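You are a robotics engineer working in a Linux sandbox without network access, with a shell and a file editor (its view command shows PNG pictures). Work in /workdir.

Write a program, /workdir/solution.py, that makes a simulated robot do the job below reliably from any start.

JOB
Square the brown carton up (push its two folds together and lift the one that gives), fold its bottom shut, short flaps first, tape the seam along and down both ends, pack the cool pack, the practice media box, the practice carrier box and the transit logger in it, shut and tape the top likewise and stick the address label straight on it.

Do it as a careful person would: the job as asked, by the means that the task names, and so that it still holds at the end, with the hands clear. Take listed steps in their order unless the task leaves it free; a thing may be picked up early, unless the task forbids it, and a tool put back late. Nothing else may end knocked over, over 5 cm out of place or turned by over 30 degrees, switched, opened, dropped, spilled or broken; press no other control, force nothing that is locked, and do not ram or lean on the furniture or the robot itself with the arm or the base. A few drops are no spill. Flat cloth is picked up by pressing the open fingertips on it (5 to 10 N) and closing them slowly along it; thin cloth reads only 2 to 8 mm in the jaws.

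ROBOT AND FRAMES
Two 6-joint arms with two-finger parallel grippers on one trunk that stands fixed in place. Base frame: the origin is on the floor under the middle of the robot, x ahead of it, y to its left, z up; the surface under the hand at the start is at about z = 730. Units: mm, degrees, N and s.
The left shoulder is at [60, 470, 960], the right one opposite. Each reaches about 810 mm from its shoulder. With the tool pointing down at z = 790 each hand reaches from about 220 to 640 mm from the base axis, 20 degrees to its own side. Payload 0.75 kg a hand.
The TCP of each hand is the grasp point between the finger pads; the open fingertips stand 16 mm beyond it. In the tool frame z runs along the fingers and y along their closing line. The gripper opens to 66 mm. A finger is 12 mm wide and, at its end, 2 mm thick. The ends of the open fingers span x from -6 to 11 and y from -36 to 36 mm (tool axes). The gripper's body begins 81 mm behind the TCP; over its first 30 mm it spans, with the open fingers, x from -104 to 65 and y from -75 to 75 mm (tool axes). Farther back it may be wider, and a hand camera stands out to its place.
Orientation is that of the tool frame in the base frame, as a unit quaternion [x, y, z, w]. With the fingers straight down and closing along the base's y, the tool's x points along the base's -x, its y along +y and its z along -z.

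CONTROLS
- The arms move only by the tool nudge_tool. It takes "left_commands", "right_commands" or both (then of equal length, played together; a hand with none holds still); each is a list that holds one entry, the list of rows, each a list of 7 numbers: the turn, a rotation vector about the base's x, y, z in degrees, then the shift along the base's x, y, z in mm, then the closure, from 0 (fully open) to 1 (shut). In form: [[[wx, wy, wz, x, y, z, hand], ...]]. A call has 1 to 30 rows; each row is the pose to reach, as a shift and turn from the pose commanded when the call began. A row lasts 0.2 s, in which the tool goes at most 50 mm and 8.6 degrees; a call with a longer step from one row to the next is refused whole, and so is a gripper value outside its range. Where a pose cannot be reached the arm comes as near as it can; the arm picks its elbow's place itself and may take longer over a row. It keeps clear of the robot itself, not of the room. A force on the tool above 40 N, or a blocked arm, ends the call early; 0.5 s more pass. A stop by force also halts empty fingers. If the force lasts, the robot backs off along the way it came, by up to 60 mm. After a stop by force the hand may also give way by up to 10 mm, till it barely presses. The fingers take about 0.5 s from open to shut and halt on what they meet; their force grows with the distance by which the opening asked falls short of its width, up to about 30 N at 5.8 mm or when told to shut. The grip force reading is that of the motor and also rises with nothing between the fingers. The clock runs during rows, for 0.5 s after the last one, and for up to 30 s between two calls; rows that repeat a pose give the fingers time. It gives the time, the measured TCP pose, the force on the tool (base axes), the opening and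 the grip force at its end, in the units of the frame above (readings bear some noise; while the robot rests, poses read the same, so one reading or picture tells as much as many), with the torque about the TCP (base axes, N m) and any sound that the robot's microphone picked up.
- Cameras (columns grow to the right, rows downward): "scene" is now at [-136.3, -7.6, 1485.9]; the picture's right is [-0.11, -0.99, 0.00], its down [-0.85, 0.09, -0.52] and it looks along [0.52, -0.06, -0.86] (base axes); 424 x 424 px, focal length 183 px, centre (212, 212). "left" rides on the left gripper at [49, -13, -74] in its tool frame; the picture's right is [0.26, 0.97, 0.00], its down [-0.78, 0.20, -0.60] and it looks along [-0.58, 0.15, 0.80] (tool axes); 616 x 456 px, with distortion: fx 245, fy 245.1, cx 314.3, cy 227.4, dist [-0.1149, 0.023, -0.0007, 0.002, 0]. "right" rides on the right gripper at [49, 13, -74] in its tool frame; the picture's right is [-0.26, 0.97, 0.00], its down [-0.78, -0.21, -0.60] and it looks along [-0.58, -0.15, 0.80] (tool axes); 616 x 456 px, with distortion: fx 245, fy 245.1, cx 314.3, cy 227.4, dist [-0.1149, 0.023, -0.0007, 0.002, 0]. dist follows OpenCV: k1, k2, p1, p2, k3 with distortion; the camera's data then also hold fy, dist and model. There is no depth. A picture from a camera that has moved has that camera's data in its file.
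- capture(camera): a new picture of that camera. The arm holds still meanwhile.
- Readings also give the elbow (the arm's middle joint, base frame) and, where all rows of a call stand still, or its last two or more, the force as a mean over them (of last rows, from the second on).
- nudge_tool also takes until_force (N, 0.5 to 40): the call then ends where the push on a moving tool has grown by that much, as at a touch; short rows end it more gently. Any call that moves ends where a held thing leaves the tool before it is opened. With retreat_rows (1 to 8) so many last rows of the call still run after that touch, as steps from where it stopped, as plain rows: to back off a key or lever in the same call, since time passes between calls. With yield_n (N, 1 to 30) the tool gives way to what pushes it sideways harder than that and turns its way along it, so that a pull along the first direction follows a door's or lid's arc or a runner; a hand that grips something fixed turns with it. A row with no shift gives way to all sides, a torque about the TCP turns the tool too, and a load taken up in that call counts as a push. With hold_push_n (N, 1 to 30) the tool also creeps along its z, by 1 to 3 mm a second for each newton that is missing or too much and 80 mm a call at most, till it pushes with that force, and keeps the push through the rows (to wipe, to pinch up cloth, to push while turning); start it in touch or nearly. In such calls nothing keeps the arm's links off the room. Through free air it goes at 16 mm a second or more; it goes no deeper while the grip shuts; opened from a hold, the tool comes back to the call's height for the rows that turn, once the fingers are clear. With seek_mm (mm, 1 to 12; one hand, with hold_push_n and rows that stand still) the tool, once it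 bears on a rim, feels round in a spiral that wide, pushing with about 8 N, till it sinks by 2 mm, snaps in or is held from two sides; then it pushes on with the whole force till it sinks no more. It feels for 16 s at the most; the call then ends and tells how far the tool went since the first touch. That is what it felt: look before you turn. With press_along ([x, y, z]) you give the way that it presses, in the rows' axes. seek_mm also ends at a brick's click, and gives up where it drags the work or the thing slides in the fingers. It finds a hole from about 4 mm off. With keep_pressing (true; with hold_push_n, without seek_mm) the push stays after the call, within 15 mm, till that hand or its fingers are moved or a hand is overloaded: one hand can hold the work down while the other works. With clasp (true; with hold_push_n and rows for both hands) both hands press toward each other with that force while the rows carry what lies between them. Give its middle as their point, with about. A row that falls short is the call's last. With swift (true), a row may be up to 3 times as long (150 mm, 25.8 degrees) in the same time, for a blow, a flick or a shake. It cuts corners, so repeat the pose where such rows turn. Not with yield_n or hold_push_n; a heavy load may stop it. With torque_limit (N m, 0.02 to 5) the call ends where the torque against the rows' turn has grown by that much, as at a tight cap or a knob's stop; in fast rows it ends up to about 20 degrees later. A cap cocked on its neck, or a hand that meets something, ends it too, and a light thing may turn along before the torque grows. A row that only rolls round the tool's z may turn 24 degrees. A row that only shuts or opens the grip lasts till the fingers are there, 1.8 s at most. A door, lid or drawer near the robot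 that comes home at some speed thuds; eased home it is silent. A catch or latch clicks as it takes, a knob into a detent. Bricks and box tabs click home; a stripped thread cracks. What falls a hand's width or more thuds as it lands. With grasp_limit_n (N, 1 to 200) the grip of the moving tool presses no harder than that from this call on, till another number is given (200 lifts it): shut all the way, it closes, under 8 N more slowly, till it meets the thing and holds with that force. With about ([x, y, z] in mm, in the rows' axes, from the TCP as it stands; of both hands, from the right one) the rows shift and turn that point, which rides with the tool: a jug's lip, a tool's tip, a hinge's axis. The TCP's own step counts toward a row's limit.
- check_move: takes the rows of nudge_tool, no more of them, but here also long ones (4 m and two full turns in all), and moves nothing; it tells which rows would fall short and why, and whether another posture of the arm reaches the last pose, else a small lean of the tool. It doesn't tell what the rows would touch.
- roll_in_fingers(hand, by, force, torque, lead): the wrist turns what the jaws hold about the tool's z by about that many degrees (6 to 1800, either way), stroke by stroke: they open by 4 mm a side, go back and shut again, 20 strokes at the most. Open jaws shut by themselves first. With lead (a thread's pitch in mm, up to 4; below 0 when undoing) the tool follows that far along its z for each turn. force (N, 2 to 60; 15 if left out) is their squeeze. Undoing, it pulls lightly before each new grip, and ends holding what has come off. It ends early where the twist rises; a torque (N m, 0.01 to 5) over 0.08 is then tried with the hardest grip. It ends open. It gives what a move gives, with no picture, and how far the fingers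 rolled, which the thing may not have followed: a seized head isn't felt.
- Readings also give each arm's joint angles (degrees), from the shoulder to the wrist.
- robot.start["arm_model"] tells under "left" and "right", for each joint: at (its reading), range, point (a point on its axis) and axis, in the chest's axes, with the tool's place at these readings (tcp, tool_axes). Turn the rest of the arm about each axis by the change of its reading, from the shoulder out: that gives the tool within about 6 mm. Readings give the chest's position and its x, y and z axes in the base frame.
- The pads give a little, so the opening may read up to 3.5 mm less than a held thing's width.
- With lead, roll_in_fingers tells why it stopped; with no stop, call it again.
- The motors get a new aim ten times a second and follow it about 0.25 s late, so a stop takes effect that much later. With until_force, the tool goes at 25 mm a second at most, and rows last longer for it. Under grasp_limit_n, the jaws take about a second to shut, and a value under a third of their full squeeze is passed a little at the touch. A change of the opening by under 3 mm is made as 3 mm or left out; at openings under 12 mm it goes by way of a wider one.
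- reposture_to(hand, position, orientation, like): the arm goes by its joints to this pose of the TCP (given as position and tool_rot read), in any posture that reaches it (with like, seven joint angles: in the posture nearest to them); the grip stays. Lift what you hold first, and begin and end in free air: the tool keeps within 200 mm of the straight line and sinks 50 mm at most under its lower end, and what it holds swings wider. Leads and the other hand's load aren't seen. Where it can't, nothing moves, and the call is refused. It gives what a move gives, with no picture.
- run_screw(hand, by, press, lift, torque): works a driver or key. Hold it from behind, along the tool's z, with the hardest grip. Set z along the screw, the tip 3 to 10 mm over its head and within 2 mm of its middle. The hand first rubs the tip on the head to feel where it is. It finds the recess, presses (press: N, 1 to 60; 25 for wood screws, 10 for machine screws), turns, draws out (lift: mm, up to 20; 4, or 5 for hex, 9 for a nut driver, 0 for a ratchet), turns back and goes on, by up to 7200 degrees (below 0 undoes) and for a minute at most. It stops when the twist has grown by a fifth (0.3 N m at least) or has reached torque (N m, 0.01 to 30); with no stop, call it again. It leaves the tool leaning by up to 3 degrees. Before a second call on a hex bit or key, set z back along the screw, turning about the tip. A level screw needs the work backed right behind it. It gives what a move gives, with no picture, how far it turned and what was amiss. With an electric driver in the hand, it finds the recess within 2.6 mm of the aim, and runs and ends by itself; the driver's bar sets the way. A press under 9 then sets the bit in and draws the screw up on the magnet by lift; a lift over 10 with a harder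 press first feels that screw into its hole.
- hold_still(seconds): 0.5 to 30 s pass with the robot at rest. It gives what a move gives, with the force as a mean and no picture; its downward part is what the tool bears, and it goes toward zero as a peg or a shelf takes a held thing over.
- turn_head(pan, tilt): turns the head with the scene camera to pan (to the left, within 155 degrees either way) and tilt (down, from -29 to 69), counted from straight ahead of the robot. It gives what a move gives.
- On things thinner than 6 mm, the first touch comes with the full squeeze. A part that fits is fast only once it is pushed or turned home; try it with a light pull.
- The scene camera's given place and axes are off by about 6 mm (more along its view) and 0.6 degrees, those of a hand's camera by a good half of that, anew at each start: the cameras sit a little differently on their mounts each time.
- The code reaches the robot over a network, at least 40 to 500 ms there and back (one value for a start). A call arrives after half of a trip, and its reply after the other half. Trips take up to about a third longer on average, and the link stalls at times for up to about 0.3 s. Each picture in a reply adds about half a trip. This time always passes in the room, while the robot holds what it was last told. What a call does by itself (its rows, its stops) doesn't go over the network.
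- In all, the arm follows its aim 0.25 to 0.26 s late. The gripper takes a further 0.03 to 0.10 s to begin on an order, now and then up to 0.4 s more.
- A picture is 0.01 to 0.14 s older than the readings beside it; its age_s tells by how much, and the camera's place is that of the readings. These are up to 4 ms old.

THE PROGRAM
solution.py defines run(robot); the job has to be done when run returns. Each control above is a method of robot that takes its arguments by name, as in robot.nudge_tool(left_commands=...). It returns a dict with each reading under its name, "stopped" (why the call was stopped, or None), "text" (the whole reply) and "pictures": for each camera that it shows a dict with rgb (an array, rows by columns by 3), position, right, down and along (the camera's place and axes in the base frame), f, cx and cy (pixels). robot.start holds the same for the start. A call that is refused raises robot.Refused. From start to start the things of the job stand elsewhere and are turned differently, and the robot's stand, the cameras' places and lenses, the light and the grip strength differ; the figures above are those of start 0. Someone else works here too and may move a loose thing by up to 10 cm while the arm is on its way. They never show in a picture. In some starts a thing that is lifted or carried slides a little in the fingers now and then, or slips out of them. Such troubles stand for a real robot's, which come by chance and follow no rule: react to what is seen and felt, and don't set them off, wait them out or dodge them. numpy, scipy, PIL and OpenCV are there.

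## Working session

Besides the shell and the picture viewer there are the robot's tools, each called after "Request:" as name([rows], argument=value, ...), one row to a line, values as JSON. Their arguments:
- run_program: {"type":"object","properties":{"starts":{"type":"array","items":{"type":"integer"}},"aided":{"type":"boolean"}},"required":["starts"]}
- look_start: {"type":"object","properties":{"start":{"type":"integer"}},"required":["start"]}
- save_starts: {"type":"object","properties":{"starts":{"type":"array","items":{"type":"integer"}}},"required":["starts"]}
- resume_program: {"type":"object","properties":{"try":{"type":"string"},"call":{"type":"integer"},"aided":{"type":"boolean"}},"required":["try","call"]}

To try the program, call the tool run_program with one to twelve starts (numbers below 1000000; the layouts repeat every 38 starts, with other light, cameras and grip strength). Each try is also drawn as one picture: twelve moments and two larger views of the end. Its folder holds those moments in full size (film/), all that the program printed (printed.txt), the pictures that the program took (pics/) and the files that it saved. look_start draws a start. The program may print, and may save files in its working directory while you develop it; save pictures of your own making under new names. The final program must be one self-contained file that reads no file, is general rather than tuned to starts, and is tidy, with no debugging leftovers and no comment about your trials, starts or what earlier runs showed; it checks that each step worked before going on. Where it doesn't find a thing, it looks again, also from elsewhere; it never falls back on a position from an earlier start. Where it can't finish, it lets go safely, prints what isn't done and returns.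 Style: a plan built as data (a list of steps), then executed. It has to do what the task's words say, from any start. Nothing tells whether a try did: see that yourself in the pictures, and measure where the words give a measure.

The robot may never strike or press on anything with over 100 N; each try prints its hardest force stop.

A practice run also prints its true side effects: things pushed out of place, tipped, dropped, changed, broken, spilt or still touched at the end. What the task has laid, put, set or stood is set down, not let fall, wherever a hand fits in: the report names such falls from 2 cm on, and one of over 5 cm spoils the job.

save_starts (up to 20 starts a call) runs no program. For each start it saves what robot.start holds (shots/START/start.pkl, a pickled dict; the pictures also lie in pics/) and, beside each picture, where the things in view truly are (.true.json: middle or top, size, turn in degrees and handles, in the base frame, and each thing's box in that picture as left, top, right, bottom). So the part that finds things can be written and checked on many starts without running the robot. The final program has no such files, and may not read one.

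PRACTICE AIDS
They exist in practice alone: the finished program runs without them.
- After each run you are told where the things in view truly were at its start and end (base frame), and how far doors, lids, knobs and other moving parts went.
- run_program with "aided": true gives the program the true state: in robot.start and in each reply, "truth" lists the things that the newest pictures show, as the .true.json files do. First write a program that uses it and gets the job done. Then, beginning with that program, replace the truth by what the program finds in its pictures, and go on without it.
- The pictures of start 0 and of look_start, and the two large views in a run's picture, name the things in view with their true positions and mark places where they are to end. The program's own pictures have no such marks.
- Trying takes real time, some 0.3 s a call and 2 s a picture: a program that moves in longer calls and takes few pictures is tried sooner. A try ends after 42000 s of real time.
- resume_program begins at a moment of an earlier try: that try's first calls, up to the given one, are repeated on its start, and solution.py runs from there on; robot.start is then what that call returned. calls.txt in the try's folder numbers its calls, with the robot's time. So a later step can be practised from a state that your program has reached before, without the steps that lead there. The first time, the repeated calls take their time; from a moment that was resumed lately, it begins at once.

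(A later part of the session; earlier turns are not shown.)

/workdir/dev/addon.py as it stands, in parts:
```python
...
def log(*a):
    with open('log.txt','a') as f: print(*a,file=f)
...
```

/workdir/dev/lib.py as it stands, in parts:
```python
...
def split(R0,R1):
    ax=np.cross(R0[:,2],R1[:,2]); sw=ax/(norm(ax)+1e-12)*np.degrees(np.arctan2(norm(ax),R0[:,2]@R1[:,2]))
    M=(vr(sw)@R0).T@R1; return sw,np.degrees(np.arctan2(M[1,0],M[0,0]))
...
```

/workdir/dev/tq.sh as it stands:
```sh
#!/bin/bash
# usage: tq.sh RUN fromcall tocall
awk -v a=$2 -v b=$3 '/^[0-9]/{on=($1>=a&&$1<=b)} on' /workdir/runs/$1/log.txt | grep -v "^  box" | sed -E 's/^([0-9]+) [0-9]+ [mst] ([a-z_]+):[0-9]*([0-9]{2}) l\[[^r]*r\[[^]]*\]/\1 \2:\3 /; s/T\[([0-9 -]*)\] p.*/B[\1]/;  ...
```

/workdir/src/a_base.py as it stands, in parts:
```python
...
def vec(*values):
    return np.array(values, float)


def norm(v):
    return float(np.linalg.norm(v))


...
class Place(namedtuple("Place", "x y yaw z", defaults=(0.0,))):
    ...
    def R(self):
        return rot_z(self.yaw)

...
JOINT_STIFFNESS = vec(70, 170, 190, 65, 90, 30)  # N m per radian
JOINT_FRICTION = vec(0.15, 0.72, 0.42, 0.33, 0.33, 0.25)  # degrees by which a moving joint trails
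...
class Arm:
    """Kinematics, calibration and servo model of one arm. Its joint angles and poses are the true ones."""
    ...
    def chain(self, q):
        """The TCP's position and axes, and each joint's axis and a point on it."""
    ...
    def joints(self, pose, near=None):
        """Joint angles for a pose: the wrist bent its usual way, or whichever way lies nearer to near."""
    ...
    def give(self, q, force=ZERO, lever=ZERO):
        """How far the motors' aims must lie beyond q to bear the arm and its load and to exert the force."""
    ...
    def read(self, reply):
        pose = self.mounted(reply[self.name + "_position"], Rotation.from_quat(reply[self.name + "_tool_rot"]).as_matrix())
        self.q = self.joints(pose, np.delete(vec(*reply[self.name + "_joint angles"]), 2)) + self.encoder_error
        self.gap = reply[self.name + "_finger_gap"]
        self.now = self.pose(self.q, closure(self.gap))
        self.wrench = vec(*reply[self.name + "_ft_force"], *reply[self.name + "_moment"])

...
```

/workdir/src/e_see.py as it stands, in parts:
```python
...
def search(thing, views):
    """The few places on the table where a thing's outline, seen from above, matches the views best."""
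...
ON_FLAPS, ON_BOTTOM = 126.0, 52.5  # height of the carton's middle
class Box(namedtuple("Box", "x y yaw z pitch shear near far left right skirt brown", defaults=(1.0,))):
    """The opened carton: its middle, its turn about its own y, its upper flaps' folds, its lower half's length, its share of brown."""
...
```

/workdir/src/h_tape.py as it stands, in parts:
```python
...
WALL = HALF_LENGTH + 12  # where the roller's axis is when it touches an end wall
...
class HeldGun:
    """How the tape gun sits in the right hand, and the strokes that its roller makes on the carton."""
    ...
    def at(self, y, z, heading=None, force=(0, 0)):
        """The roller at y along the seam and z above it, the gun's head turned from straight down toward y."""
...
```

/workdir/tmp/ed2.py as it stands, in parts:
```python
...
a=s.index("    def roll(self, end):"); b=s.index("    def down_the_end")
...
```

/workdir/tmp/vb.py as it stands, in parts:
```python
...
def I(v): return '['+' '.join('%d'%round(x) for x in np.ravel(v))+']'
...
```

```bash
cd /workdir && dev/tq.sh 105_start8 605 760 150 | sed 's/ B\[[^]]*\]//'
```

```text
605 up_the_end:23 e[0 -1 0]g19 roller[0 -143 -50] 
606 up_the_end:24 e[-1 5 1]g19 rip roller[0 -123 -50] R[10 -119 -45]w[2 1]
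608 up_the_end:25 e[-1 7 -2]g19 rip, rip roller[-3 -122 -11] R[7 -118 -6]w[2 1]
610 run_the_gun:28 e[0 -3 -2]g19 roller[0 -129 24] 
611 land:28 e[0 -3 -1]g19 roller[0 -132 26] 
612 land:29 e[1 -4 -2]g19 roller[2 -105 23]  gun(0.4 1.1) T[2 -4 13 3 0]
614 land:31 e[2 -5 2]g19 roller[4 -106 24] 
615 land:32 e[-1 2 -1]g19 roller[-1 -99 21] 
616 land:33 e[-1 2 -6]g19 rip roller[-2 -98 6]  gun(-1.1 0. ) T[1 -3 13 1 -1]
618 roll:41 e[-1 0 -3]g19 rip roller[0 -89 6]  gun(-2.8 -0.7) T[1 -4 14 -1 -1]
620 roll:41 e[-1 -1 -1]g19 roller[1 -74 7]  gun(-2.9 -0.3) T[1 -4 14 -1 -1]
622 roll:41 e[-1 0 -1]g19 rip roller[1 -59 7]  gun(-3. -0.3) T[1 -4 15 -1 -1]
624 roll:41 e[0 1 0]g19 roller[2 -57 12]  gun(-3.3 -0.4) T[0 -5 14 -1 -1]
626 roll:41 e[0 -1 0]g19 rip roller[1 -43 12]  gun(-2.9 -0.1) T[0 -4 15 -1 -1]
628 roll:41 e[0 0 1]g19 rip roller[2 -29 12] 
629 run_the_gun:34 e[0 1 1]g19 roller[2 -29 12] 
630 run_the_gun:35 e[0 1 1]g19 roller[2 -29 12] 
632 run_the_gun:36 e[0 1 1]g19 roller[2 -29 12] 
633 run_the_gun:37 e[0 1 1]g19 roller[3 -28 12]  gun(-3.5 0.1) T[0 -4 14 -1 -1]
635 roll:41 e[-1 0 0]g19 roller[0 -27 12]  gun(-3.4 0.2) T[0 -4 15 -1 0]
637 roll:41 e[1 0 1]g19 rip roller[2 -14 12]  gun(-3.4 0.6) T[-1 -4 15 -1 0]
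639 roll:41 e[0 0 0]g19 rip roller[1 4 12]  gun(-3.4 0.5) T[0 -4 15 -1 0]
641 roll:41 e[1 -1 -1]g19 roller[1 20 12]  gun(-3.6 1. ) T[-1 -4 15 -1 0]
643 roll:41 e[-1 -1 -1]g19 rip roller[-1 39 12]  gun(-3.4 1.3) T[-2 -4 16 -1 0]
645 roll:41 e[-1 -1 -3]g19 rip, rip roller[-3 57 11]  gun(-3.4 1.3) T[-2 -3 16 -1 1]
647 roll:41 e[-2 2 -7]g19 roller[-5 79 10]  gun(-2.9 2.4) T[-3 -3 16 0 2]
649 roll:41 e[-5 4 -2]g19 roller[-6 75 11]  gun(-2.8 2.5) T[-2 -3 16 -1 2]
651 roll:41 e[-3 3 -5]g19 rip roller[-4 82 11]  gun(-3.4 2.2) T[-2 -4 16 -1 2]
653 roll:41 e[-3 3 -8]g20 roller[-3 96 10] 
654 down_the_end:60 e[-6 2 -4]g19 rip roller[-7 132 3] R[-8 145 0]w[0 -1] gun(-3. -0.3) T[-4 -3 16 0 -1]
657 down_the_end:62 e[-3 0 2]g19 roller[-3 133 -14] R[2 139 -14]w[0 -1] gun(-6.9 -1. ) T[-4 -2 16 0 -1] STOP 660 stopped in row 3 (r
661 withdraw:82 e[1 -4 -15]g19 rip roller[-6 128 19] R[-4 137 17]w[-5 -2]
663 land:28 e[0 -3 -13]g19 roller[-5 122 16] 
664 land:29 e[1 -4 -11]g19 roller[-5 61 15]  gun(-8.3 -5.8) T[-3 -4 15 -5 -3]
666 land:31 e[2 -3 -11]g19 roller[-4 64 12] 
668 land:32 e[-1 -1 -1]g19 roller[-5 69 21] 
669 land:33 e[-1 2 -1]g19 snap, rip roller[-5 71 11]  gun(-10.3 -1.3) T[-3 -4 16 -6 -1]
671 roll:41 e[-1 2 -2]g19 rip roller[-7 66 11]  gun(-10.3 -1.3) T[-3 -4 16 -6 0]
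673 roll:41 e[-1 2 -4]g19 rip roller[-7 83 10]  gun(-10.3 -0.8) T[-4 -4 16 -7 0]
675 roll:41 e[-2 3 -5]g19 rip roller[-7 103 9] 
676 down_the_end:60 e[-4 2 5]g19 roller[-7 134 11] R[-4 137 13]w[-6 0] gun(-10.3 -1.8) T[-5 -3 16 -6 0]
679 down_the_end:62 e[-2 1 10]g19 roller[-5 136 -8] R[2 137 -3]w[-7 0] gun(-7. -2.8) T[-6 -2 16 -7 0]
682 down_the_end:67 e[2 -3 8]g19 roller[-2 125 -10] R[-7 125 -4]w[-7 -1] gun(-7. -0.9) T[-6 -3 16 -7 -1]
685 down_the_end:67 e[2 -3 9]g19 roller[-2 123 -14] R[-5 122 -8]w[-7 0] gun(-7.1 -9. ) T[-5 -3 16 -7 0]
688 down_the_end:67 e[9 -12 -2]g19 roller[2 109 -16] R[-2 109 -10]w[-7 0] gun(-6.7 -0.5) T[-6 -2 16 -7 0]
691 down_the_end:67 e[11 -14 -2]g19 roller[3 94 -15] R[0 96 -10]w[-7 -1] gun(-6.8 4. ) T[-6 -2 16 -7 -1]
694 withdraw:82 e[0 -1 0]g19 roller[4 95 32] R[0 94 34]w[-7 -1]
696 land:28 e[0 -3 6]g19 roller[5 95 32] 
697 land:29 e[1 0 4]g19 roller[6 71 28]  gun(-7. -2.) T[-3 -4 15 -7 -1]
699 land:31 e[0 1 1]g19 roller[4 71 23] 
699 land:32 e[0 1 1]g19 roller[4 71 23] 
700 land:33 e[-1 4 -1]g19 roller[2 71 11]  gun(-7. -2.5) T[-3 -5 16 -8 -1]
702 roll:41 e[-2 5 0]g19 roller[1 73 11]  gun(-8. 0.) T[-3 -5 16 -7 -1]
704 roll:41 e[-5 4 -18]g19 roller[-6 96 -5]  gun(-7. -0.5) T[-4 -4 16 -7 0]
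706 roll:41 e[-5 4 -18]g19 roller[-7 116 -12] 
707 down_the_end:60 e[-5 2 6]g19 roller[0 134 12] R[-4 138 14]w[-7 0] gun(-7. 1.) T[-6 -3 16 -7 0]
710 down_the_end:62 e[-1 -1 11]g19 roller[3 134 -7] R[0 142 -11]w[-7 0] gun(-7.2 -7.7) T[-6 -3 16 -7 0]
713 down_the_end:67 e[6 -8 0]g19 roller[9 115 -9] R[6 105 10]w[-7 0] gun(-6.9 1.8) T[-6 -2 16 -7 0]
716 withdraw:82 e[0 0 1]g19 roller[4 136 32] R[1 118 42]w[-7 0]
!! no tape comes off the gun
718 let_go:50 e[0 0 0]g19 roller[4 137 32] 
719 let_go:51 e[-1 0 1]g19 roller[-22 136 40] 
720 let_go:52 e[0 -1 2]g19 roller[-27 111 41] 
722 put_back:41 e[1 -4 -1]g19 snap roller[-9 -282 406] 
724 put_back:42 e[2 -1 -1]g19 roller[-212 -259 20] 
726 put_back:43 e[6 0 3]g19 roller[68 -330 -43] 
727 set_down:76 e[4 1 2]g19 roller[73 -329 -33] 
729 set_down:77 e[0 0 1]g19 roller[71 -330 -37]  STOP 730 stopped in row 3 (right hand): the force on the tool passed its limit at 40 N (the readings 
731 let_go:50 e[3 1 2]g19 roller[85 -323 -33] 
732 let_go:51 e[3 0 2]g19 roller[82 -323 -1] 
733 let_go:52 e[1 4 2]g19 roller[73 -344 87] 
735 put_back:41 e[2 1 3]g18 roller[-7 -279 411] 
737 put_back:42 e[1 0 2]g18 roller[-214 -258 23] 
739 put_back:43 e[1 0 2]g18 roller[64 -330 -46] 
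740 set_down:76 e[2 0 1]g18 roller[72 -329 -37] 
742 set_down:77 e[2 0 1]g18 roller[72 -331 -37] 
743 set_down:78 e[7 0 15]g18F[-11 -7 34] roller[79 -326 -34]  STOP 744 stopped in row 3 (right hand): the force on the tool passed its limit at 40 N (
745 let_go:50 e[-3 0 0]g50 
746 let_go:51 e[-4 3 -1]g50 
747 let_go:52 e[-3 3 -1]g50 
748 let_go:56 e[2 2 3] 
752 inspect:94 e[-1 1 0] 
756 slide_box:52 e[-1 0 -4] 
760 slide_box:52 e[-1 1 1] 
```

```bash
cd /workdir && dev/tq.sh 105_start17 249 256 150;  dev/tq.sh 105_start17 315 400 150 | sed 's/ B\[[^]]*\]//'; dev/tq.sh 105_start17 473 477; grep "STOP 254" runs/105_start17/log.txt
```

```text
252 take_gun:23 e[-1 0 -1]g38 
253 take_gun:27 e[0 -1 2]g38F[-8 -1 24]  STOP 254 stopped in row 1 (right hand): the force on the tool passed its limit at 40 N (the readings are from
!! stopped in row 1 (right hand): the force on the tool passed its limit at 40 N
255 let_go:50 e[0 0 0]g42 
256 let_go:51 e[0 1 0]g41 


316 roll:41 e[1 0 -1]g20 roller[2 -58 11]  gun(-1. 0.1) T[0 2 7 0 -1]
318 roll:41 e[-2 1 0]g20 rip roller[-3 -55 12]  gun(-0.9 0.4) T[0 2 7 0 -1]
320 roll:41 e[2 -1 0]g20 roller[3 -43 12]  gun(-2.2 0. ) T[0 2 8 -1 -1]
322 roll:41 e[3 -1 0]g20 rip roller[5 -27 12] 
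323 run_the_gun:34 e[3 0 0]g20 roller[4 -26 12] 
324 run_the_gun:35 e[3 0 0]g20 roller[4 -26 12] 
326 run_the_gun:36 e[3 0 0]g20 roller[4 -26 12] 
327 run_the_gun:37 e[3 0 0]g20 roller[4 -26 12]  gun(-2.8 0.9) T[0 2 8 -2 0]
329 roll:41 e[3 -1 0]g20 roller[3 -28 12]  gun(-2.9 0.7) T[0 2 8 -2 -1]
331 roll:41 e[3 -1 0]g20 rip roller[4 -9 12]  gun(-3. 0.8) T[0 2 8 -2 0]
333 roll:41 e[3 0 0]g20 rip roller[4 8 12]  gun(-3. 0.7) T[0 1 7 -2 0]
335 roll:41 e[4 -1 0]g20 rip roller[5 27 12]  gun(-3.4 0.7) T[0 1 8 -2 0]
337 roll:41 e[3 -1 0]g20 rip roller[4 45 12]  gun(-3.5 1.2) T[-1 1 8 -3 0]
339 roll:41 e[4 -1 -1]g20 rip roller[4 63 12]  gun(-3.9 0.8) T[-1 1 8 -3 0]
341 roll:41 e[3 -1 -3]g20 rip roller[2 82 11]  gun(-4. 1.8) T[-1 1 8 -3 1]
343 roll:41 e[1 4 -2]g20 roller[2 79 12]  gun(-4. 1.8) T[-1 2 7 -3 1]
345 roll:41 e[3 3 -3]g20 rip roller[4 89 13]  gun(-4.1 2.3) T[0 1 8 -3 1]
347 roll:41 e[1 3 -4]g20 roller[3 103 13] 
348 down_the_end:60 e[0 0 3]g20 roller[1 133 8] R[0 137 9]w[-3 1] gun(-3.9 2.1) T[-2 1 8 -3 0]
351 down_the_end:62 e[3 -1 10]g20 roller[5 133 -8] R[13 138 -13]w[-3 0] gun(-4.2 1.1) T[-1 0 9 -3 0]
354 down_the_end:67 e[6 -2 -13]g20F[4 30 -11] roller[6 121 -27] R[12 126 -34]w[-3 -1] gun(-4.1 3.6) T[0 -1 9 -3 -1] STOP 357 stoppe
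360 withdraw:82 e[16 -16 -8]g20 rip roller[14 117 27] R[13 126 22]w[-6 -2]
362 land:28 e[15 -16 -8]g20 roller[14 97 22] 
363 land:29 e[16 -18 -6]g20 roller[14 48 21]  gun(-3.8 -0.3) T[1 2 8 -3 -1]
365 land:31 e[15 -17 -8]g20 roller[13 51 16] 
367 land:32 e[2 -4 1]g20 roller[5 67 23] 
368 land:33 e[-1 1 1]g20 snap, rip roller[2 70 13]  gun(-3.7 0.1) T[0 2 8 -3 -1]
370 roll:41 e[-1 2 -1]g19 roller[2 70 13]  gun(-4. 0.4) T[1 2 8 -2 -1]
372 roll:41 e[0 -1 -2]g19 roller[2 81 13]  gun(-3.9 1.3) T[0 1 8 -2 0]
374 roll:41 e[-6 4 -12]g19 roller[-6 114 2] 
375 down_the_end:60 e[-7 -4 5]g19 roller[-4 129 10] R[4 132 8]w[-3 0] gun(-3.7 0.5) T[1 1 8 -3 0]
378 down_the_end:62 e[-6 -6 9]g19 roller[-3 130 -10] R[7 131 -12]w[-2 0] gun(-4. 0.3) T[0 -1 9 -2 0]
381 down_the_end:67 e[5 -13 -3]g19 roller[4 111 -16] R[13 112 -18]w[-2 0] gun(-4. 1.2) T[0 0 9 -2 0]
384 down_the_end:67 e[6 -14 -1]g19 roller[6 95 -10] R[15 96 -12]w[-3 0] gun(-3.9 0.7) T[1 -1 9 -3 0]
387 down_the_end:67 e[9 -17 -2]g19 roller[7 90 -11] R[18 92 -15]w[-2 -1] gun(-3.9 0.7) T[1 -1 8 -2 -1]
390 down_the_end:67 e[11 -21 -1]g19 roller[9 86 -10] R[18 88 -11]w[-2 0] gun(-3.9 0.7) T[0 0 9 -2 0]
393 down_the_end:67 e[15 -25 2]g19 roller[12 82 -7] R[23 84 -10]w[-2 -1] gun(-3.9 0.6) T[0 -1 9 -2 -1]
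396 down_the_end:67 e[18 -28 4]g19 roller[14 80 -8] R[24 82 -11]w[-2 -1] gun(-3.9 0.6) T[0 -1 9 -2 -1]
399 down_the_end:67 e[22 -32 5]g19 roller[16 76 -9] R[26 76 -11]w[-2 0] gun(-4.1 0.6) T[0 -1 9 -2 0]


474 take_gun:23 e[1 0 1]g38 
475 take_gun:27 e[1 0 6]g38F[-6 -1 28]  STOP 476 stopped in row 1 (right hand): the force on the tool passed its limit at 40 N (the readings are from after the stop); the
!! stopped in row 1 (right hand): the force on the tool passed its limit at 40 N
477 let_go:50 e[0 1 0]g34 

  STOP 254 stopped in row 1 (right hand): the force on the tool passed its limit at 40 N (the readings are from after the stop); the commanded pose is now the measured one
```

```bash
cd /workdir && cat > dev/dw2.py <<'E'
import re,sys,glob
for f in sorted(sum((glob.glob(f'/workdir/runs/{r}*/log.txt') for r in sys.argv[1:]),[])):
    L=open(f).read().splitlines(); seq=[]; out=[]
    for l in L+['0 0 m x:1']:
        if not re.match(r'\d',l):
            if 'STOP' in l and seq: seq.append('STOP')
            continue
        if 'down_the_end' in l:
            r=l[l.index(' r['):]; e=re.search(r'e\[(\S+) (\S+) (\S+)\]',r); F=re.search(r'F\[(\S+) (\S+) (\S+?)\]',r); R=re.search(r' R\[(\S+) (\S+) (\S+?)\]',r); b=re.search(r'roller\[(\S+) (\S+) (\S+?)\]',r)
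            seq.append(f"{b[2]}{'/%s,%s,%s'%R.groups() if R else ''}e{e[3]}{'F'+F[2] if F else ''}{'*'*r.count('rip')}")
        elif seq: print(f.split('/')[3].replace('_start',':'),*seq[1:7]); seq=[]
E
python3 dev/dw2.py 103 105 | cut -c1-150; cat > tmp/a4.py <<'E'
exec(open('/workdir/tmp/vb.py').read())
class J: pass
j=J(); j.rig=J(); a=j.rig.right=Arm('right')
for z in (ON_FLAPS,ON_BOTTOM):
    j.box=Box(411,-117,19,z,0,0,90,90,90,90,50); g=HeldGun(j); g.slip=vec(-3,0)
    last=None
    for args in ((118,12,None,(1.5,-6)),(WALL+2,9,-42,(1,-1)),(WALL+6,-14,-62),(WALL-2,-16,-64,(-2.5,0)),(WALL-6,-12,-64,(-3.5,0)),(WALL-7,-56,-62,(-5,-1))):
        P=g.at(*args)[a]; q=a.joints(P); d=q+a.give(q,P.force,P.lever)
        p,_,ax,pv=a.chain(q); Jm=np.hstack([np.cross(ax,p-pv)/1000,ax]); W=np.linalg.inv(Jm)*np.radians(JOINT_FRICTION)*JOINT_STIFFNESS
        print(I(q),None if last is None else d-last,I(np.linalg.norm(W[:3],axis=0))); last=d
E
python3 tmp/a4.py
```

```text
103:1 134/11,137,-11e10 124/13,127,-13e7 123/12,127,-18e0F24* 122/10,126,-17e-1F24 121/7,128,-17e-2 118/6,127,-16e-1F24
103:11 130/-4,131,-10e7 123/-6,126,-18e0F22* 122/-6,126,-17e-1F22 121/-6,126,-17e-2F20 119/-7,126,-17e-2F22 115/-6,126,-19e-1F23
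103:13 133/5,132,-10e6 129/4,129,-23e-3* 128/3,129,-23e-6 127/4,129,-19e-5* 123/-2,127,-56e1*
103:14 134/3,136,-13e4 123/-4,125,-19e-7 121/-4,126,-19e-7* 120/-5,125,-18e-9 119/-6,123,-14e-9 118/-6,125,-15e-10
103:16 133/8,133,-9e7 125/6,126,-19e-1 124/6,127,-18e-4F21 123/3,128,-22e-8* 121/4,127,-48e3*
103:17 134/11,136,-8e12 121/9,124,-19e1* 120/4,126,-20e1F21 118/4,126,-21e-1 113/1,126,-21e1F21* 108/0,125,-64e6*
103:18 133/0,135,-13e3 122/4,124,-18e-6F23 121/2,125,-19e-7F24 120/1,124,-17e-9 116/-1,124,-17e-7F23* 111/-5,123,-55e-3**
103:19 135/5,140,-10e7 123/5,130,-18e3 122/4,130,-19e-1F21 120/1,129,-18e-2 115/-8,128,-16e0F22* 110/-9,128,-57e2**
103:3 137/10,138,-10e7 122/13,126,-18e-1F21 121/12,125,-18e-2 120/12,125,-17e-5* 119/10,126,-51e5**
103:7 133/6,136,-8e9 125/6,129,-20e1F22 124/2,129,-21e-4* 122/1,130,-20e-5 120/2,130,-21e-5* 118/0,129,-51e4**
103:8 131/6,141,-9e9 124/5,135,-18e4 123/4,135,-22e0F23* 121/1,134,-19e0F22* 117/-12,133,-58e4*
103:9 133/3,135,-6e12 122/-4,125,-19e3 120/-7,126,-24e-2 118/-8,126,-23e-2 115/-6,125,-22e-2 111/-5,124,-22e-3*
105:11 133/3,136,-9e8 124/6,127,-20e-1* 123/4,126,-19e-4F23 122/3,127,-17e-4 119/-2,126,-17e-5 117/-5,125,-17e-4
105:11 132/3,137,-13e7 125/6,128,-17e-1 124/5,128,-17e-3F23 122/1,128,-15e-3F23* 119/-6,127,-54e3***
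105:17 133/13,138,-13e10 121/12,126,-34e-13F30 STOP STOP
105:17 130/7,131,-12e9 111/13,112,-18e-3 95/15,96,-12e-1 90/18,92,-15e-2 86/18,88,-11e-1 82/23,84,-10e2
105:17 132/2,136,-20e6 119/4,124,-26e-1 116/2,122,-26e-2 114/0,123,-26e-3 111/-1,124,-56e0**
105:17 134/8,136,-20e2 125/7,126,-23e-7 123/2,125,-22e-8 119/1,124,-21e-7* 116/2,124,-56e-2*
105:39 135/2,141,-13e7 123/3,128,-19e-3F26 123/2,129,-19e-4* 122/1,130,-19e-6 121/-3,128,-18e-7 116/-6,129,-17e-5F25
105:39 132/4,138,-15e7 126/3,130,-16e-1F23 125/3,130,-16e-3F24* 124/1,130,-15e-3F23 121/-5,131,-17e-5 117/-4,130,-16e-4F23
105:41 133/2,134,-10e5 123/4,128,-16e2 122/1,127,-21e-5F22* 121/0,127,-21e-7 119/-1,128,-22e-7 115/-4,126,-20e-7F21
105:41 134/9,136,-12e7 122/9,125,-19e-1 121/9,125,-18e-2F21 119/6,125,-18e-2* 118/3,126,-50e6**
105:45 135/-1,136,-10e7 125/-2,126,-16e-5F22 125/-3,128,-17e-7 124/-3,126,-15e-8 120/-1,127,-16e-7 114/5,126,-17e-6F23
105:45 134/-7,132,-9e5 128/-7,128,-21e-5 127/-6,128,-22e-8 124/-4,129,-23e-9 121/-1,129,-23e-9 116/2,128,-23e-8*
105:51 132/6,132,-9e8 128/4,131,-19e4F22* 127/2,130,-19e-1 127/3,131,-20e-2 123/1,130,-18e-1 120/0,128,-18e-2F25
105:51 134/7,134,-10e8 128/4,129,-18e1F21* 126/3,130,-19e-2F23 126/2,130,-21e-5 125/1,129,-18e-6 123/3,129,-17e-5
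105:53 134/4,137,-10e7 123/7,128,-22e-3 123/9,127,-19e-5 122/4,129,-19e-4* 118/-3,126,-53e2*
105:53 131/0,132,-12e6 123/0,127,-24e3* 122/-2,127,-28e-4F21* 120/0,126,-27e-5 118/-1,126,-27e-6 114/-2,127,-28e-4F21
105:56 132/0,133,-12e6 122/3,123,-16e5 120/1,125,-24e-5* 117/3,124,-23e-5 112/8,124,-26e-4 104/11,124,-53e2*
105:56 135/-6,134,-5e9 124/-5,125,-17e-1F22 123/-3,126,-17e-3 122/-4,125,-17e-5 119/0,124,-18e-5F21 112/3,125,-20e-4F22
105:56 132/-12,130,-7e9 125/-10,125,-14e6 124/-11,124,-18e0 122/-9,125,-19e-1 116/-4,125,-26e-1* 108/3,125,-72e2**
105:57 136/4,139,-8e10 125/8,129,-19e2 124/8,129,-19e-1F23 123/7,129,-16e0F22 122/8,129,-15e0* 117/-5,127,-56e5**
105:57 136/5,137,-14e6 124/5,128,-17e-1 124/4,129,-19e-5F21 123/3,126,-17e-7* 121/2,127,-51e3**
105:8 134/2,138,-5e9 125/0,132,-22e1F21 124/-2,130,-19e-2 121/-3,132,-20e-3* 119/-3,132,-50e3**
105:8 133/2,139,-14e2 STOP
105:8 136/2,137,-3e10 125/-7,125,-4e8 123/-5,122,-8e9 109/-2,109,-10e-2 94/0,96,-10e-2
105:8 134/0,142,-11e11 115/6,105,10e0
105:9 135/-3,136,-4e10 123/-2,124,-16e-1 120/-4,124,-17e-1 118/-4,124,-18e-4 115/-1,125,-18e-3 110/1,126,-23e-4F22*
105:9 133/10,135,-13e8 122/0,127,-23e-3 119/0,127,-22e-2 117/-1,128,-22e-3 112/-3,127,-24e-2* 106/-3,128,-55e4*
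[78 33 72 -97 61 -110] None [0 8 9 1 1 1]
[79 38 66 -96 62 -117] [ 1.1  4.  -6.9  0.3  1.5 -7.5] [0 9 10 1 1 1]
[82 55 48 -95 65 -138] [  2.4  16.3 -17.6   0.6   3.3 -21.8] [0 12 15 1 1 1]
[82 54 51 -96 65 -138] [-1.1 -0.4  2.5 -1.   0.4 -0.4] [0 11 14 1 1 1]
[81 53 52 -96 65 -137] [-0.6 -1.3  1.8 -0.3 -0.   0.3] [0 11 13 1 1 1]
[81 55 56 -99 65 -129] [-0.8  2.4  3.7 -2.4  0.6  8.1] [0 10 12 1 1 1]
[78 39 77 -103 62 -98] None [0 8 8 1 1 1]
[79 44 71 -101 63 -105] [ 1.1  3.9 -7.1  0.8  1.2 -8. ] [0 8 9 1 1 1]
[82 62 50 -99 66 -129] [  2.4  17.6 -21.1   2.2   2.7 -24.4] [0 11 14 1 1 1]
[82 61 51 -100 66 -129] [-1.1  0.   1.9 -0.8  0.4 -0.7] [0 11 13 1 1 1]
[81 60 53 -100 66 -129] [-0.6 -1.3  2.1 -0.3  0.   0.5] [0 10 13 1 1 1]
[81 64 54 -102 67 -122] [-0.8  3.8  1.1 -1.7  0.7  6.6] [0 10 13 1 1 1]
```

```bash
cd /workdir && ls src dev && wc -l src/*.py && cat src/h_tape.py
```

```text
dev:
addon.py
ba.py
ba2.py
ba3.py
cam.py
col.py
crop.py
dr.py
dry.py
dry_more.py
dw.py
dw2.py
e1.py
e10.py
e2.py
e3.py
e4.py
e5.py
e6.py
e7.py
e8.py
e9.py
ed.py
expo.py
fake.py
fw.py
gs.py
kin.py
lay.py
lg.sh
lib.py
lib0.py
mf.py
mk.sh
mont.py
plot.py
r.py
s1.py
s2.py
s3.py
s4.py
servo.py
shares.py
sq.py
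t.py
t2.py
tp.sh
tq.sh
x_buckle.py
x_fall.py
x_label.py
x_split.py
x_twist.py

src:
a_base.py
c_cal.py
d_rig.py
e_see.py
f_job.py
g_carton.py
h_tape.py
i_label.py
mk.py
z_plan.py
  286 src/a_base.py
  138 src/c_cal.py
  160 src/d_rig.py
  322 src/e_see.py
  253 src/f_job.py
  380 src/g_carton.py
  336 src/h_tape.py
  141 src/i_label.py
    9 src/mk.py
   95 src/z_plan.py
 2120 total


# ---------------------------------------------------------------- taping

TAPING_SPOT = Place(403, -120, 18)
GUN_GRIP, GUN_ROLLER, GUN_WEIGHT = vec(45, 0, 17), vec(234, -33, 29), vec(125, 10, 29)
GUN_TOE, GUN_RIDGE = vec(243, -38, 0), unit((-88, 108, 0))  # the line on which it rests when its handle is propped up
GUN_HOLD = rot_y(-4) @ DOWN
GUN_ALOFT = vec(43, -18, 122, -104, 116, -10)
GUN_YAWS = 17, 19  # the arm gets to the first end with this at most, and to the last with that at least
WALL = HALF_LENGTH + 12  # where the roller's axis is when it touches an end wall
LANDING = -101  # where it comes down on the top
HEADINGS = (-100, -25, 60, 88, 108, 119), (3, -5, -15, -24, -32, -38)  # places along the seam, and how the gun leans there


def warmth(view):
    """For each pixel: 1 where it is reddish, like the tape, and -1 where it is bluish, like the gun."""
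    r, g, b = channels(view)
    return np.clip((r - b) / (r + g + b + 0.05) / 0.15, -1, 1)


class HeldGun:
    """How the tape gun sits in the right hand, and the strokes that its roller makes on the carton."""

    def __init__(self, job):
        self.job, self.rig, self.arm = job, job.rig, job.rig.right
        self.slip = self.hub_error = np.zeros(2)
        self.overhang = self.aside = self.steering = 0.0
        self.laid = LANDING

    def in_tool(self, points, slip):
        return (points - GUN_GRIP + X * self.overhang) @ rotation((0, *slip)).T @ GUN_HOLD

    def means(self, values, view, points, slips):
        placed = np.array([self.in_tool(points, slip) for slip in slips]) @ self.arm.now.R.T + self.arm.now.p
        return sample(values, view, placed).mean(1)

    def seen_overhang(self):
        """How far the gun has slid forward in the fingers, by where its handle seems to end."""
        view, = self.rig.look(self.arm)
        values, xs = warmth(view), np.arange(30, 150)
        along = [self.means(values, view, np.array([(x, y, 43) for y in (-2, 1, 4)]), [(0, 0)])[0] for x in xs]
        return max((xs[np.cumsum(along).argmin()] - 66) / 2.2, -5)

    def seen_slip(self):
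        """How far the gun has turned in the fingers: by the hub in its roll and, where it shows, by its roller's black end."""
        view, = self.rig.look(self.arm)
        slips = np.mgrid[-24:22, -12:12:0.5].reshape(2, -1).T
        roll, hub = (self.means(warmth(view), view, np.vstack([disc(*GUN_HUB, radius)[0] for radius in radii]), slips)
                     for radii in ((39, 43, 47), (25, 29, 33)))
        if (roll - hub).max() < 0.2 or not 15 < self.arm.gap < 28:
            raise Trouble("the tape gun has slipped")
        rough, level = slips[(roll - hub).argmax()], colours(view)[2]
        darkness = 1 - level / (cv2.morphologyEx(level, cv2.MORPH_CLOSE, np.ones((21, 1))) + 0.03)
        errors = self.hub_error + np.mgrid[-4:4.1:0.25, -5:5.1:0.5].reshape(2, -1).T
        scores = self.means(darkness, view, GUN_ROLLER + skin((-8, -9, 25), (8, 9, 25), 4), rough + errors)
        if scores.max() < 0.55:
            return rough + self.hub_error
        self.hub_error = 0.7 * self.hub_error + 0.3 * errors[scores.argmax()]
        return rough + errors[scores.argmax()]

    def measure(self, rolling=False):
        """A roller that bears on the card does not skid. The hand follows it till the gun is upright, and then steers it."""
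        pitch, twist = self.seen_slip()
        self.slip = np.clip(pitch, min(self.slip[0], -1), max(self.slip[0], 2)) if rolling else pitch, twist
        self.steering = np.clip(self.roller((pitch, twist))[0] - self.aside - 2, -12, 3) if rolling else self.steering / 2

    def at(self, y, z, heading=None, force=(0, 0)):
        """The roller at y along the seam and z above it, the gun's head turned from straight down toward y."""
        c, s = cos_sin(np.interp(y, *HEADINGS) if heading is None else heading)
        lid, righting = self.job.box.lid, rot_y(np.clip(self.slip[0], -1, 6) - self.slip[0])
        first, last = min(GUN_YAWS[0] - lid.yaw, 0), max(GUN_YAWS[1] - lid.yaw, 0)
        yaw = np.interp(y, (-115, -90, 85, 112), (first, self.steering, self.steering, last)) if heading is None else last
        R = rot_z(yaw) @ frame(-X, (0, s, -c)) @ righting @ GUN_HOLD
        return {self.arm: lid.pose((self.aside, y, z), R, self.in_tool(GUN_ROLLER, self.slip), (0, *force), SHUT)}

    def roller(self, slip=None):
        return self.job.box.lid.local(self.arm.now.p + self.arm.now.R @ self.in_tool(GUN_ROLLER, self.slip if slip is None else slip))

    def lay(self, *stations, **pace):
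        """Move, and tell whether tape was heard to come off the roll."""
        before = self.rig.heard.count("rip")
        self.rig.move(*stations, **pace)
        return self.rig.heard.count("rip") > before

    def insist(self, stroke, *arguments):
        """Make a stroke, if need be again and a little to either side, till it lays tape."""
        for attempt, self.aside in enumerate((self.aside, -4, 4)):
            with contextlib.suppress(Overload):
                if stroke(attempt, *arguments):
                    return
        raise Trouble("no tape comes off the gun")

    def up_the_end(self, attempt):
        self.rig.move(self.at(-WALL - 16, -50), speed=12, turn=3)
        self.rig.settle(self.arm, within=3, tries=2)
        self.rig.move(self.at(2 + 4 * attempt - WALL, -50, force=(8, 0)), speed=3)
        return self.lay(self.at(2 + 4 * attempt - WALL, -8, force=(8, 0)), speed=4)

    def land(self, y):
        self.rig.move(self.at(self.roller()[1], 27), speed=6, turn=3)
        self.rig.move(self.at(y, 25), speed=8, turn=3)
        self.measure()
        self.rig.move(self.at(y, 22), speed=5, turn=3)
        self.rig.settle(self.arm, tries=2)
        self.rig.move(self.at(y, 12, force=(0.5, -8)), speed=3)

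    def roll(self, end):
        """Roll along the top for as long as tape comes. The pressure is reckoned anew from the height felt on the way."""
        start = self.roller()[1]
        for y in np.linspace(start, end, int(abs(end - start) / 22) + 2):
            self.measure(rolling=True)
            _, felt, z = self.roller()
            if self.lay(self.at(y, np.clip(z, 6, 20), force=(1.5, -9)), speed=5, turn=2):
                self.laid = self.roller()[1]
            if self.roller()[1] < (felt + y) / 2 - 8:
                raise Trouble("the roller is caught")
            if self.roller()[1] > self.laid + 33:
                return False
        return True

    def along_the_top(self, attempt, end):
        if attempt:
            self.land(max(self.laid - 40, LANDING))
        return self.roll(end)

    def down_the_end(self, attempt):
        """Just below the corner the roller is drawn against the wall till the tape takes or the gun gives in the fingers."""
        if attempt:
            self.withdraw()
            self.land(70)
        self.roll(108)
        self.rig.move(self.at(118, 12, force=(1.5, -6)), self.at(WALL + 2, 9, -42, (1, -1)), speed=3, turn=2)
        self.measure()
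        self.rig.move(self.at(WALL + 6, -14, -62), speed=4, turn=2)
        self.measure()
        y, z, height = WALL, -14, self.roller()[2]
        for push in np.arange(2.5, 9.6):
            z += np.clip(-10 - height, -8, 4)
            taken = self.lay(self.at(y - 2, z, -64, (-push, 0)), speed=3, turn=2)
            slip = self.seen_slip()
            y, height = np.clip(self.roller()[1], WALL - 16, WALL), self.roller(slip)[2]
            if height > 2:
                return False
            if push > 4 and (taken or slip[1] < self.slip[1] - 5):
                break
        stroke = (self.at(y - 3, z - height - depth, -62, (-push - 0.5 - attempt / 2, -1)) for depth in (28, 56))
        return self.lay(*stroke, speed=4, turn=1.5) and self.roller(self.seen_slip())[2] < -42

    def withdraw(self):
        """Take the roller off the wall that it may be on, and up."""
        _, y, z = self.roller()
        if z < 10 and abs(y) > 100:
            y = np.sign(y) * (WALL + 10)
        self.rig.move(self.at(y, z), self.at(y, max(z, 32)), speed=6, turn=2)

    def cut(self):
        """Tip the blade against the tape and draw the gun away."""
        z = self.roller()[2]
        self.rig.move(self.at(WALL - 5, z, -34, (-7, 0)), speed=3, turn=2)
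        self.rig.move(self.at(WALL + 16, z + 5), self.at(WALL + 16, 45), self.at(0, 70), self.at(-145, 60), speed=14, turn=3)


def gun_way(job, place, overhang=0.0):
    """Stations by which the gun leaves the table. It is tipped onto its head, for held level it would swivel in the fingers."""
    arm, blocks = job.rig.right, job.obstacles()

    def tipped(angle, aside):
        c, s = cos_sin(angle)
        foot = place.toward(Place(255, place.y + aside, 0), angle / 72)
        return foot.pose(GUN_GRIP * (1, 1, c) + Z * 204 * s + overhang * vec(-c, 0, s), rot_y(angle) @ GUN_HOLD, grip=SHUT)

    def room(way):
        return min(block.gap(arm.surface(pose)) for pose in way[3:] for block in blocks)

    way = max(([tipped(angle, aside) for angle in range(8, 73, 8)] for aside in range(-30, 76, 15)), key=room)
    return [{arm: pose} for pose in (*way, way[-1].shifted((-105, 0, 86)), arm.pose(GUN_ALOFT, SHUT))]


def grip_gun(job, place, pose):
    arm, gun = job.rig.right, HeldGun(job)
    job.rig.move({arm: arm.goal.gripping(SHUT)}, hold=3)
    del job.places[GUN]
    job.held[arm], job.gun = (GUN, place, pose), gun
    arm.carried = gun.in_tool(np.vstack([skin(*block, pitch=45) for block in GUN.bulk]), gun.slip)
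    arm.load = (4.5, gun.in_tool(GUN_WEIGHT, gun.slip))
    gun.measure()


def take_gun(job):
    rig, arm = job.rig, job.rig.right

    def hand(place, lift=0.0):
        return {arm: place.pose(GUN_GRIP + Z * lift, GUN_HOLD, grip=closure(38))}

    place = job.approach(GUN, *(lambda place, lift=lift: hand(place, lift) for lift in (98, 45, 5)), within=1.5)
    if arm.miss() > 6:
        raise Trouble("the fingers do not get down round the tape gun's handle")
    pose = arm.goal.shifted(Z * -5)
    rig.move({arm: pose._replace(force=Z * -3.5)}, speed=3, hold=1)  # the fingertips feel the table
    grip_gun(job, place, pose)
    *tipping, aloft = gun_way(job, place)
    rig.move(*tipping, speed=11, turn=3)
    rig.travel(aloft, [], speed=14, turn=4)
    return job.gun


def put_back(job, arm):
    thing, place, pose = job.held[arm]
    if thing is GUN:
        place = job.gun_home
        pose = place.pose(GUN_GRIP - X * job.gun.overhang, GUN_HOLD, grip=pose.grip)
        aloft, low, *tipping = gun_way(job, place, job.gun.overhang)[::-1]
        job.travel(aloft, speed=16, turn=4)
        job.rig.travel(low, [], speed=16, turn=4)
        job.rig.move(*tipping, speed=11, turn=3)
    else:
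        job.travel({arm: pose.shifted(Z * 65).gripping(SHUT)}, speed=16, turn=4)
    set_down(job, arm, pose)
    job.places[thing] = place


def fallen(x, y, yaw, tilt):
    """The pose of a gun with its toe at x and y, whose handle may have come down on something."""
    return Place(x, y, yaw).pose(ZERO, rotation(GUN_RIDGE * tilt), GUN_TOE)


def fallen_model(*values):
    gun = fallen(*values)
    return [part._replace(faces=part.faces @ gun.R.T + gun.p) for part in GUN.parts]


def find_fallen_gun(job):
    views = []
    for lookout in (1, 2, 0):
        job.park(job.rig.right, lookout=lookout)
        views += job.rig.look("scene", job.rig.right)
    fits = []
    for tilt in (0, 22, 34, 46):
        parts = [part._replace(faces=part.faces - Z * TABLE) for part in fallen_model(0, 0, 0, tilt)]
        guesses = search(Thing(GUN.name, parts, [], GUN.y_range, GUN.yaws), views)
        fits += [fit(fallen_model, (*guess, tilt), (6, 6, 3, 4), views, size=170) for guess in guesses]
    values, agreement = max(fits, key=lambda entry: entry[1])
    if agreement < GUN.likeness:
        raise Trouble("the fallen tape gun is not to be seen")
    return values


def fetch_fallen_gun(job):
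    """Draw a gun that has slipped out of the fingers back to its place."""
    rig, arm, home = job.rig, job.rig.right, job.gun_home

    def hand(back):
        gun = fallen(*values)
        return {arm: Pose(gun.p + gun.R @ (GUN_GRIP + Z * back), gun.R @ GUN_HOLD, closure(50))}

    values = find_fallen_gun(job)
    job.travel(hand(98))
    for back in (45, 4):
        values, _ = fit(fallen_model, values, (4, 4, 2, 2), rig.look("scene", arm), pull=10)
        rig.move(hand(back), speed=10)
    pose = home.pose(GUN_GRIP + Z * 4, GUN_HOLD, grip=closure(38))
    grip_gun(job, home, pose)
    job.gun_fell = False
    rig.move(*gun_way(job, home)[int(abs(values[3]) / 9)::-1], speed=6, turn=2)
    set_down(job, arm, pose)
    job.places[GUN] = home
    job.park(arm)


def bare_spots(box, views):
    """The spots along the seam and down both ends where the card shows no stronger colour than beside them."""
    spots = [(views, y, 0) for y in range(-102, 103, 12)]
    spots += [([view], side * HALF_LENGTH, -depth) for view, side in zip(views[1:], (1, -1)) for depth in (12, 22, 32, 40)]

    def taped(view, y, z):
        on, beside = (np.median(sample(colours(view)[1], view, box.lid.world([[(side * x, y, z) for x in xs] for side in (1, -1)])))
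                      for xs in ((8, 12, 16), (33, 38, 43)))
        return on > 1.2 * beside

    return [(y, z) for witnesses, y, z in spots if not any(taped(view, y, z) for view in witnesses)]


def tape_seam(job):
    """The left hand holds the flaps shut while the right one runs the gun up one end, along the seam and down the other."""
    rig, (left, right) = job.rig, job.rig.arms

    def astride(box, z, press=0.0):
        middle = FLAP / 2 * (cos_sin(box.near)[1] - cos_sin(box.far)[1]) * min(z / 50, 1)
        return {left: box.lid.tip((middle, 70, z), rot_z(-8) @ sideways(left, 28), -Z * press)}

    def on_far_flap(z, press=0.0):
        return {left: job.box.lid.tip((60, 92, z), rot_z(-42) @ sideways(left, 68), -Z * press, SHUT)}

    def run_the_gun():
        gun.overhang = gun.seen_overhang()
        if gun.overhang > 16:
            raise Trouble("the tape gun has slid in the fingers")
        gun.measure()
        gun.insist(gun.up_the_end)
        rig.move(gun.at(-WALL - 3, 10, force=(3, 1)), gun.at(-WALL, 26), speed=5)
        gun.land(LANDING)
        gun.insist(gun.along_the_top, -62)
        gun.overhang += np.clip(gun.roller()[2] - 12, -10, 10)
        gun.insist(gun.along_the_top, -25)
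        job.taped = True
        rig.move(astride(job.box, 45), speed=6)
        rig.move(on_far_flap(35), speed=15)
        rig.settle(left, tries=2)
        rig.move(on_far_flap(0, 12), speed=5)
        gun.insist(gun.along_the_top, 92)
        gun.insist(gun.down_the_end)
        gun.cut()

    slide_box(job, TAPING_SPOT, 20)
    job.park(right)
    box = job.approach(None, lambda box: astride(box, 95))
    rig.move(astride(box, 62), speed=20)
    rig.settle(left, tries=2)
    rig.move(astride(box, 0, 10), speed=6)
    job.box = box._replace(**dict.fromkeys(FLAPS, 90))
    job.see_box()
    gun = take_gun(job)
    job.travel(gun.at(-150, 70), speed=14, turn=3.5)
    try:
        run_the_gun()
    except Trouble:
        gun.withdraw()
        raise
    rig.move(on_far_flap(50), speed=8)
    if not succeeds("putting the tape gun back", put_back, job, right):
        recover(job)
    views = inspect(job)
    if bare_spots(job.box, views):
        raise Trouble("the tape has gaps")
    job.box = job.box._replace(**dict.fromkeys(FLAPS, 90))
```

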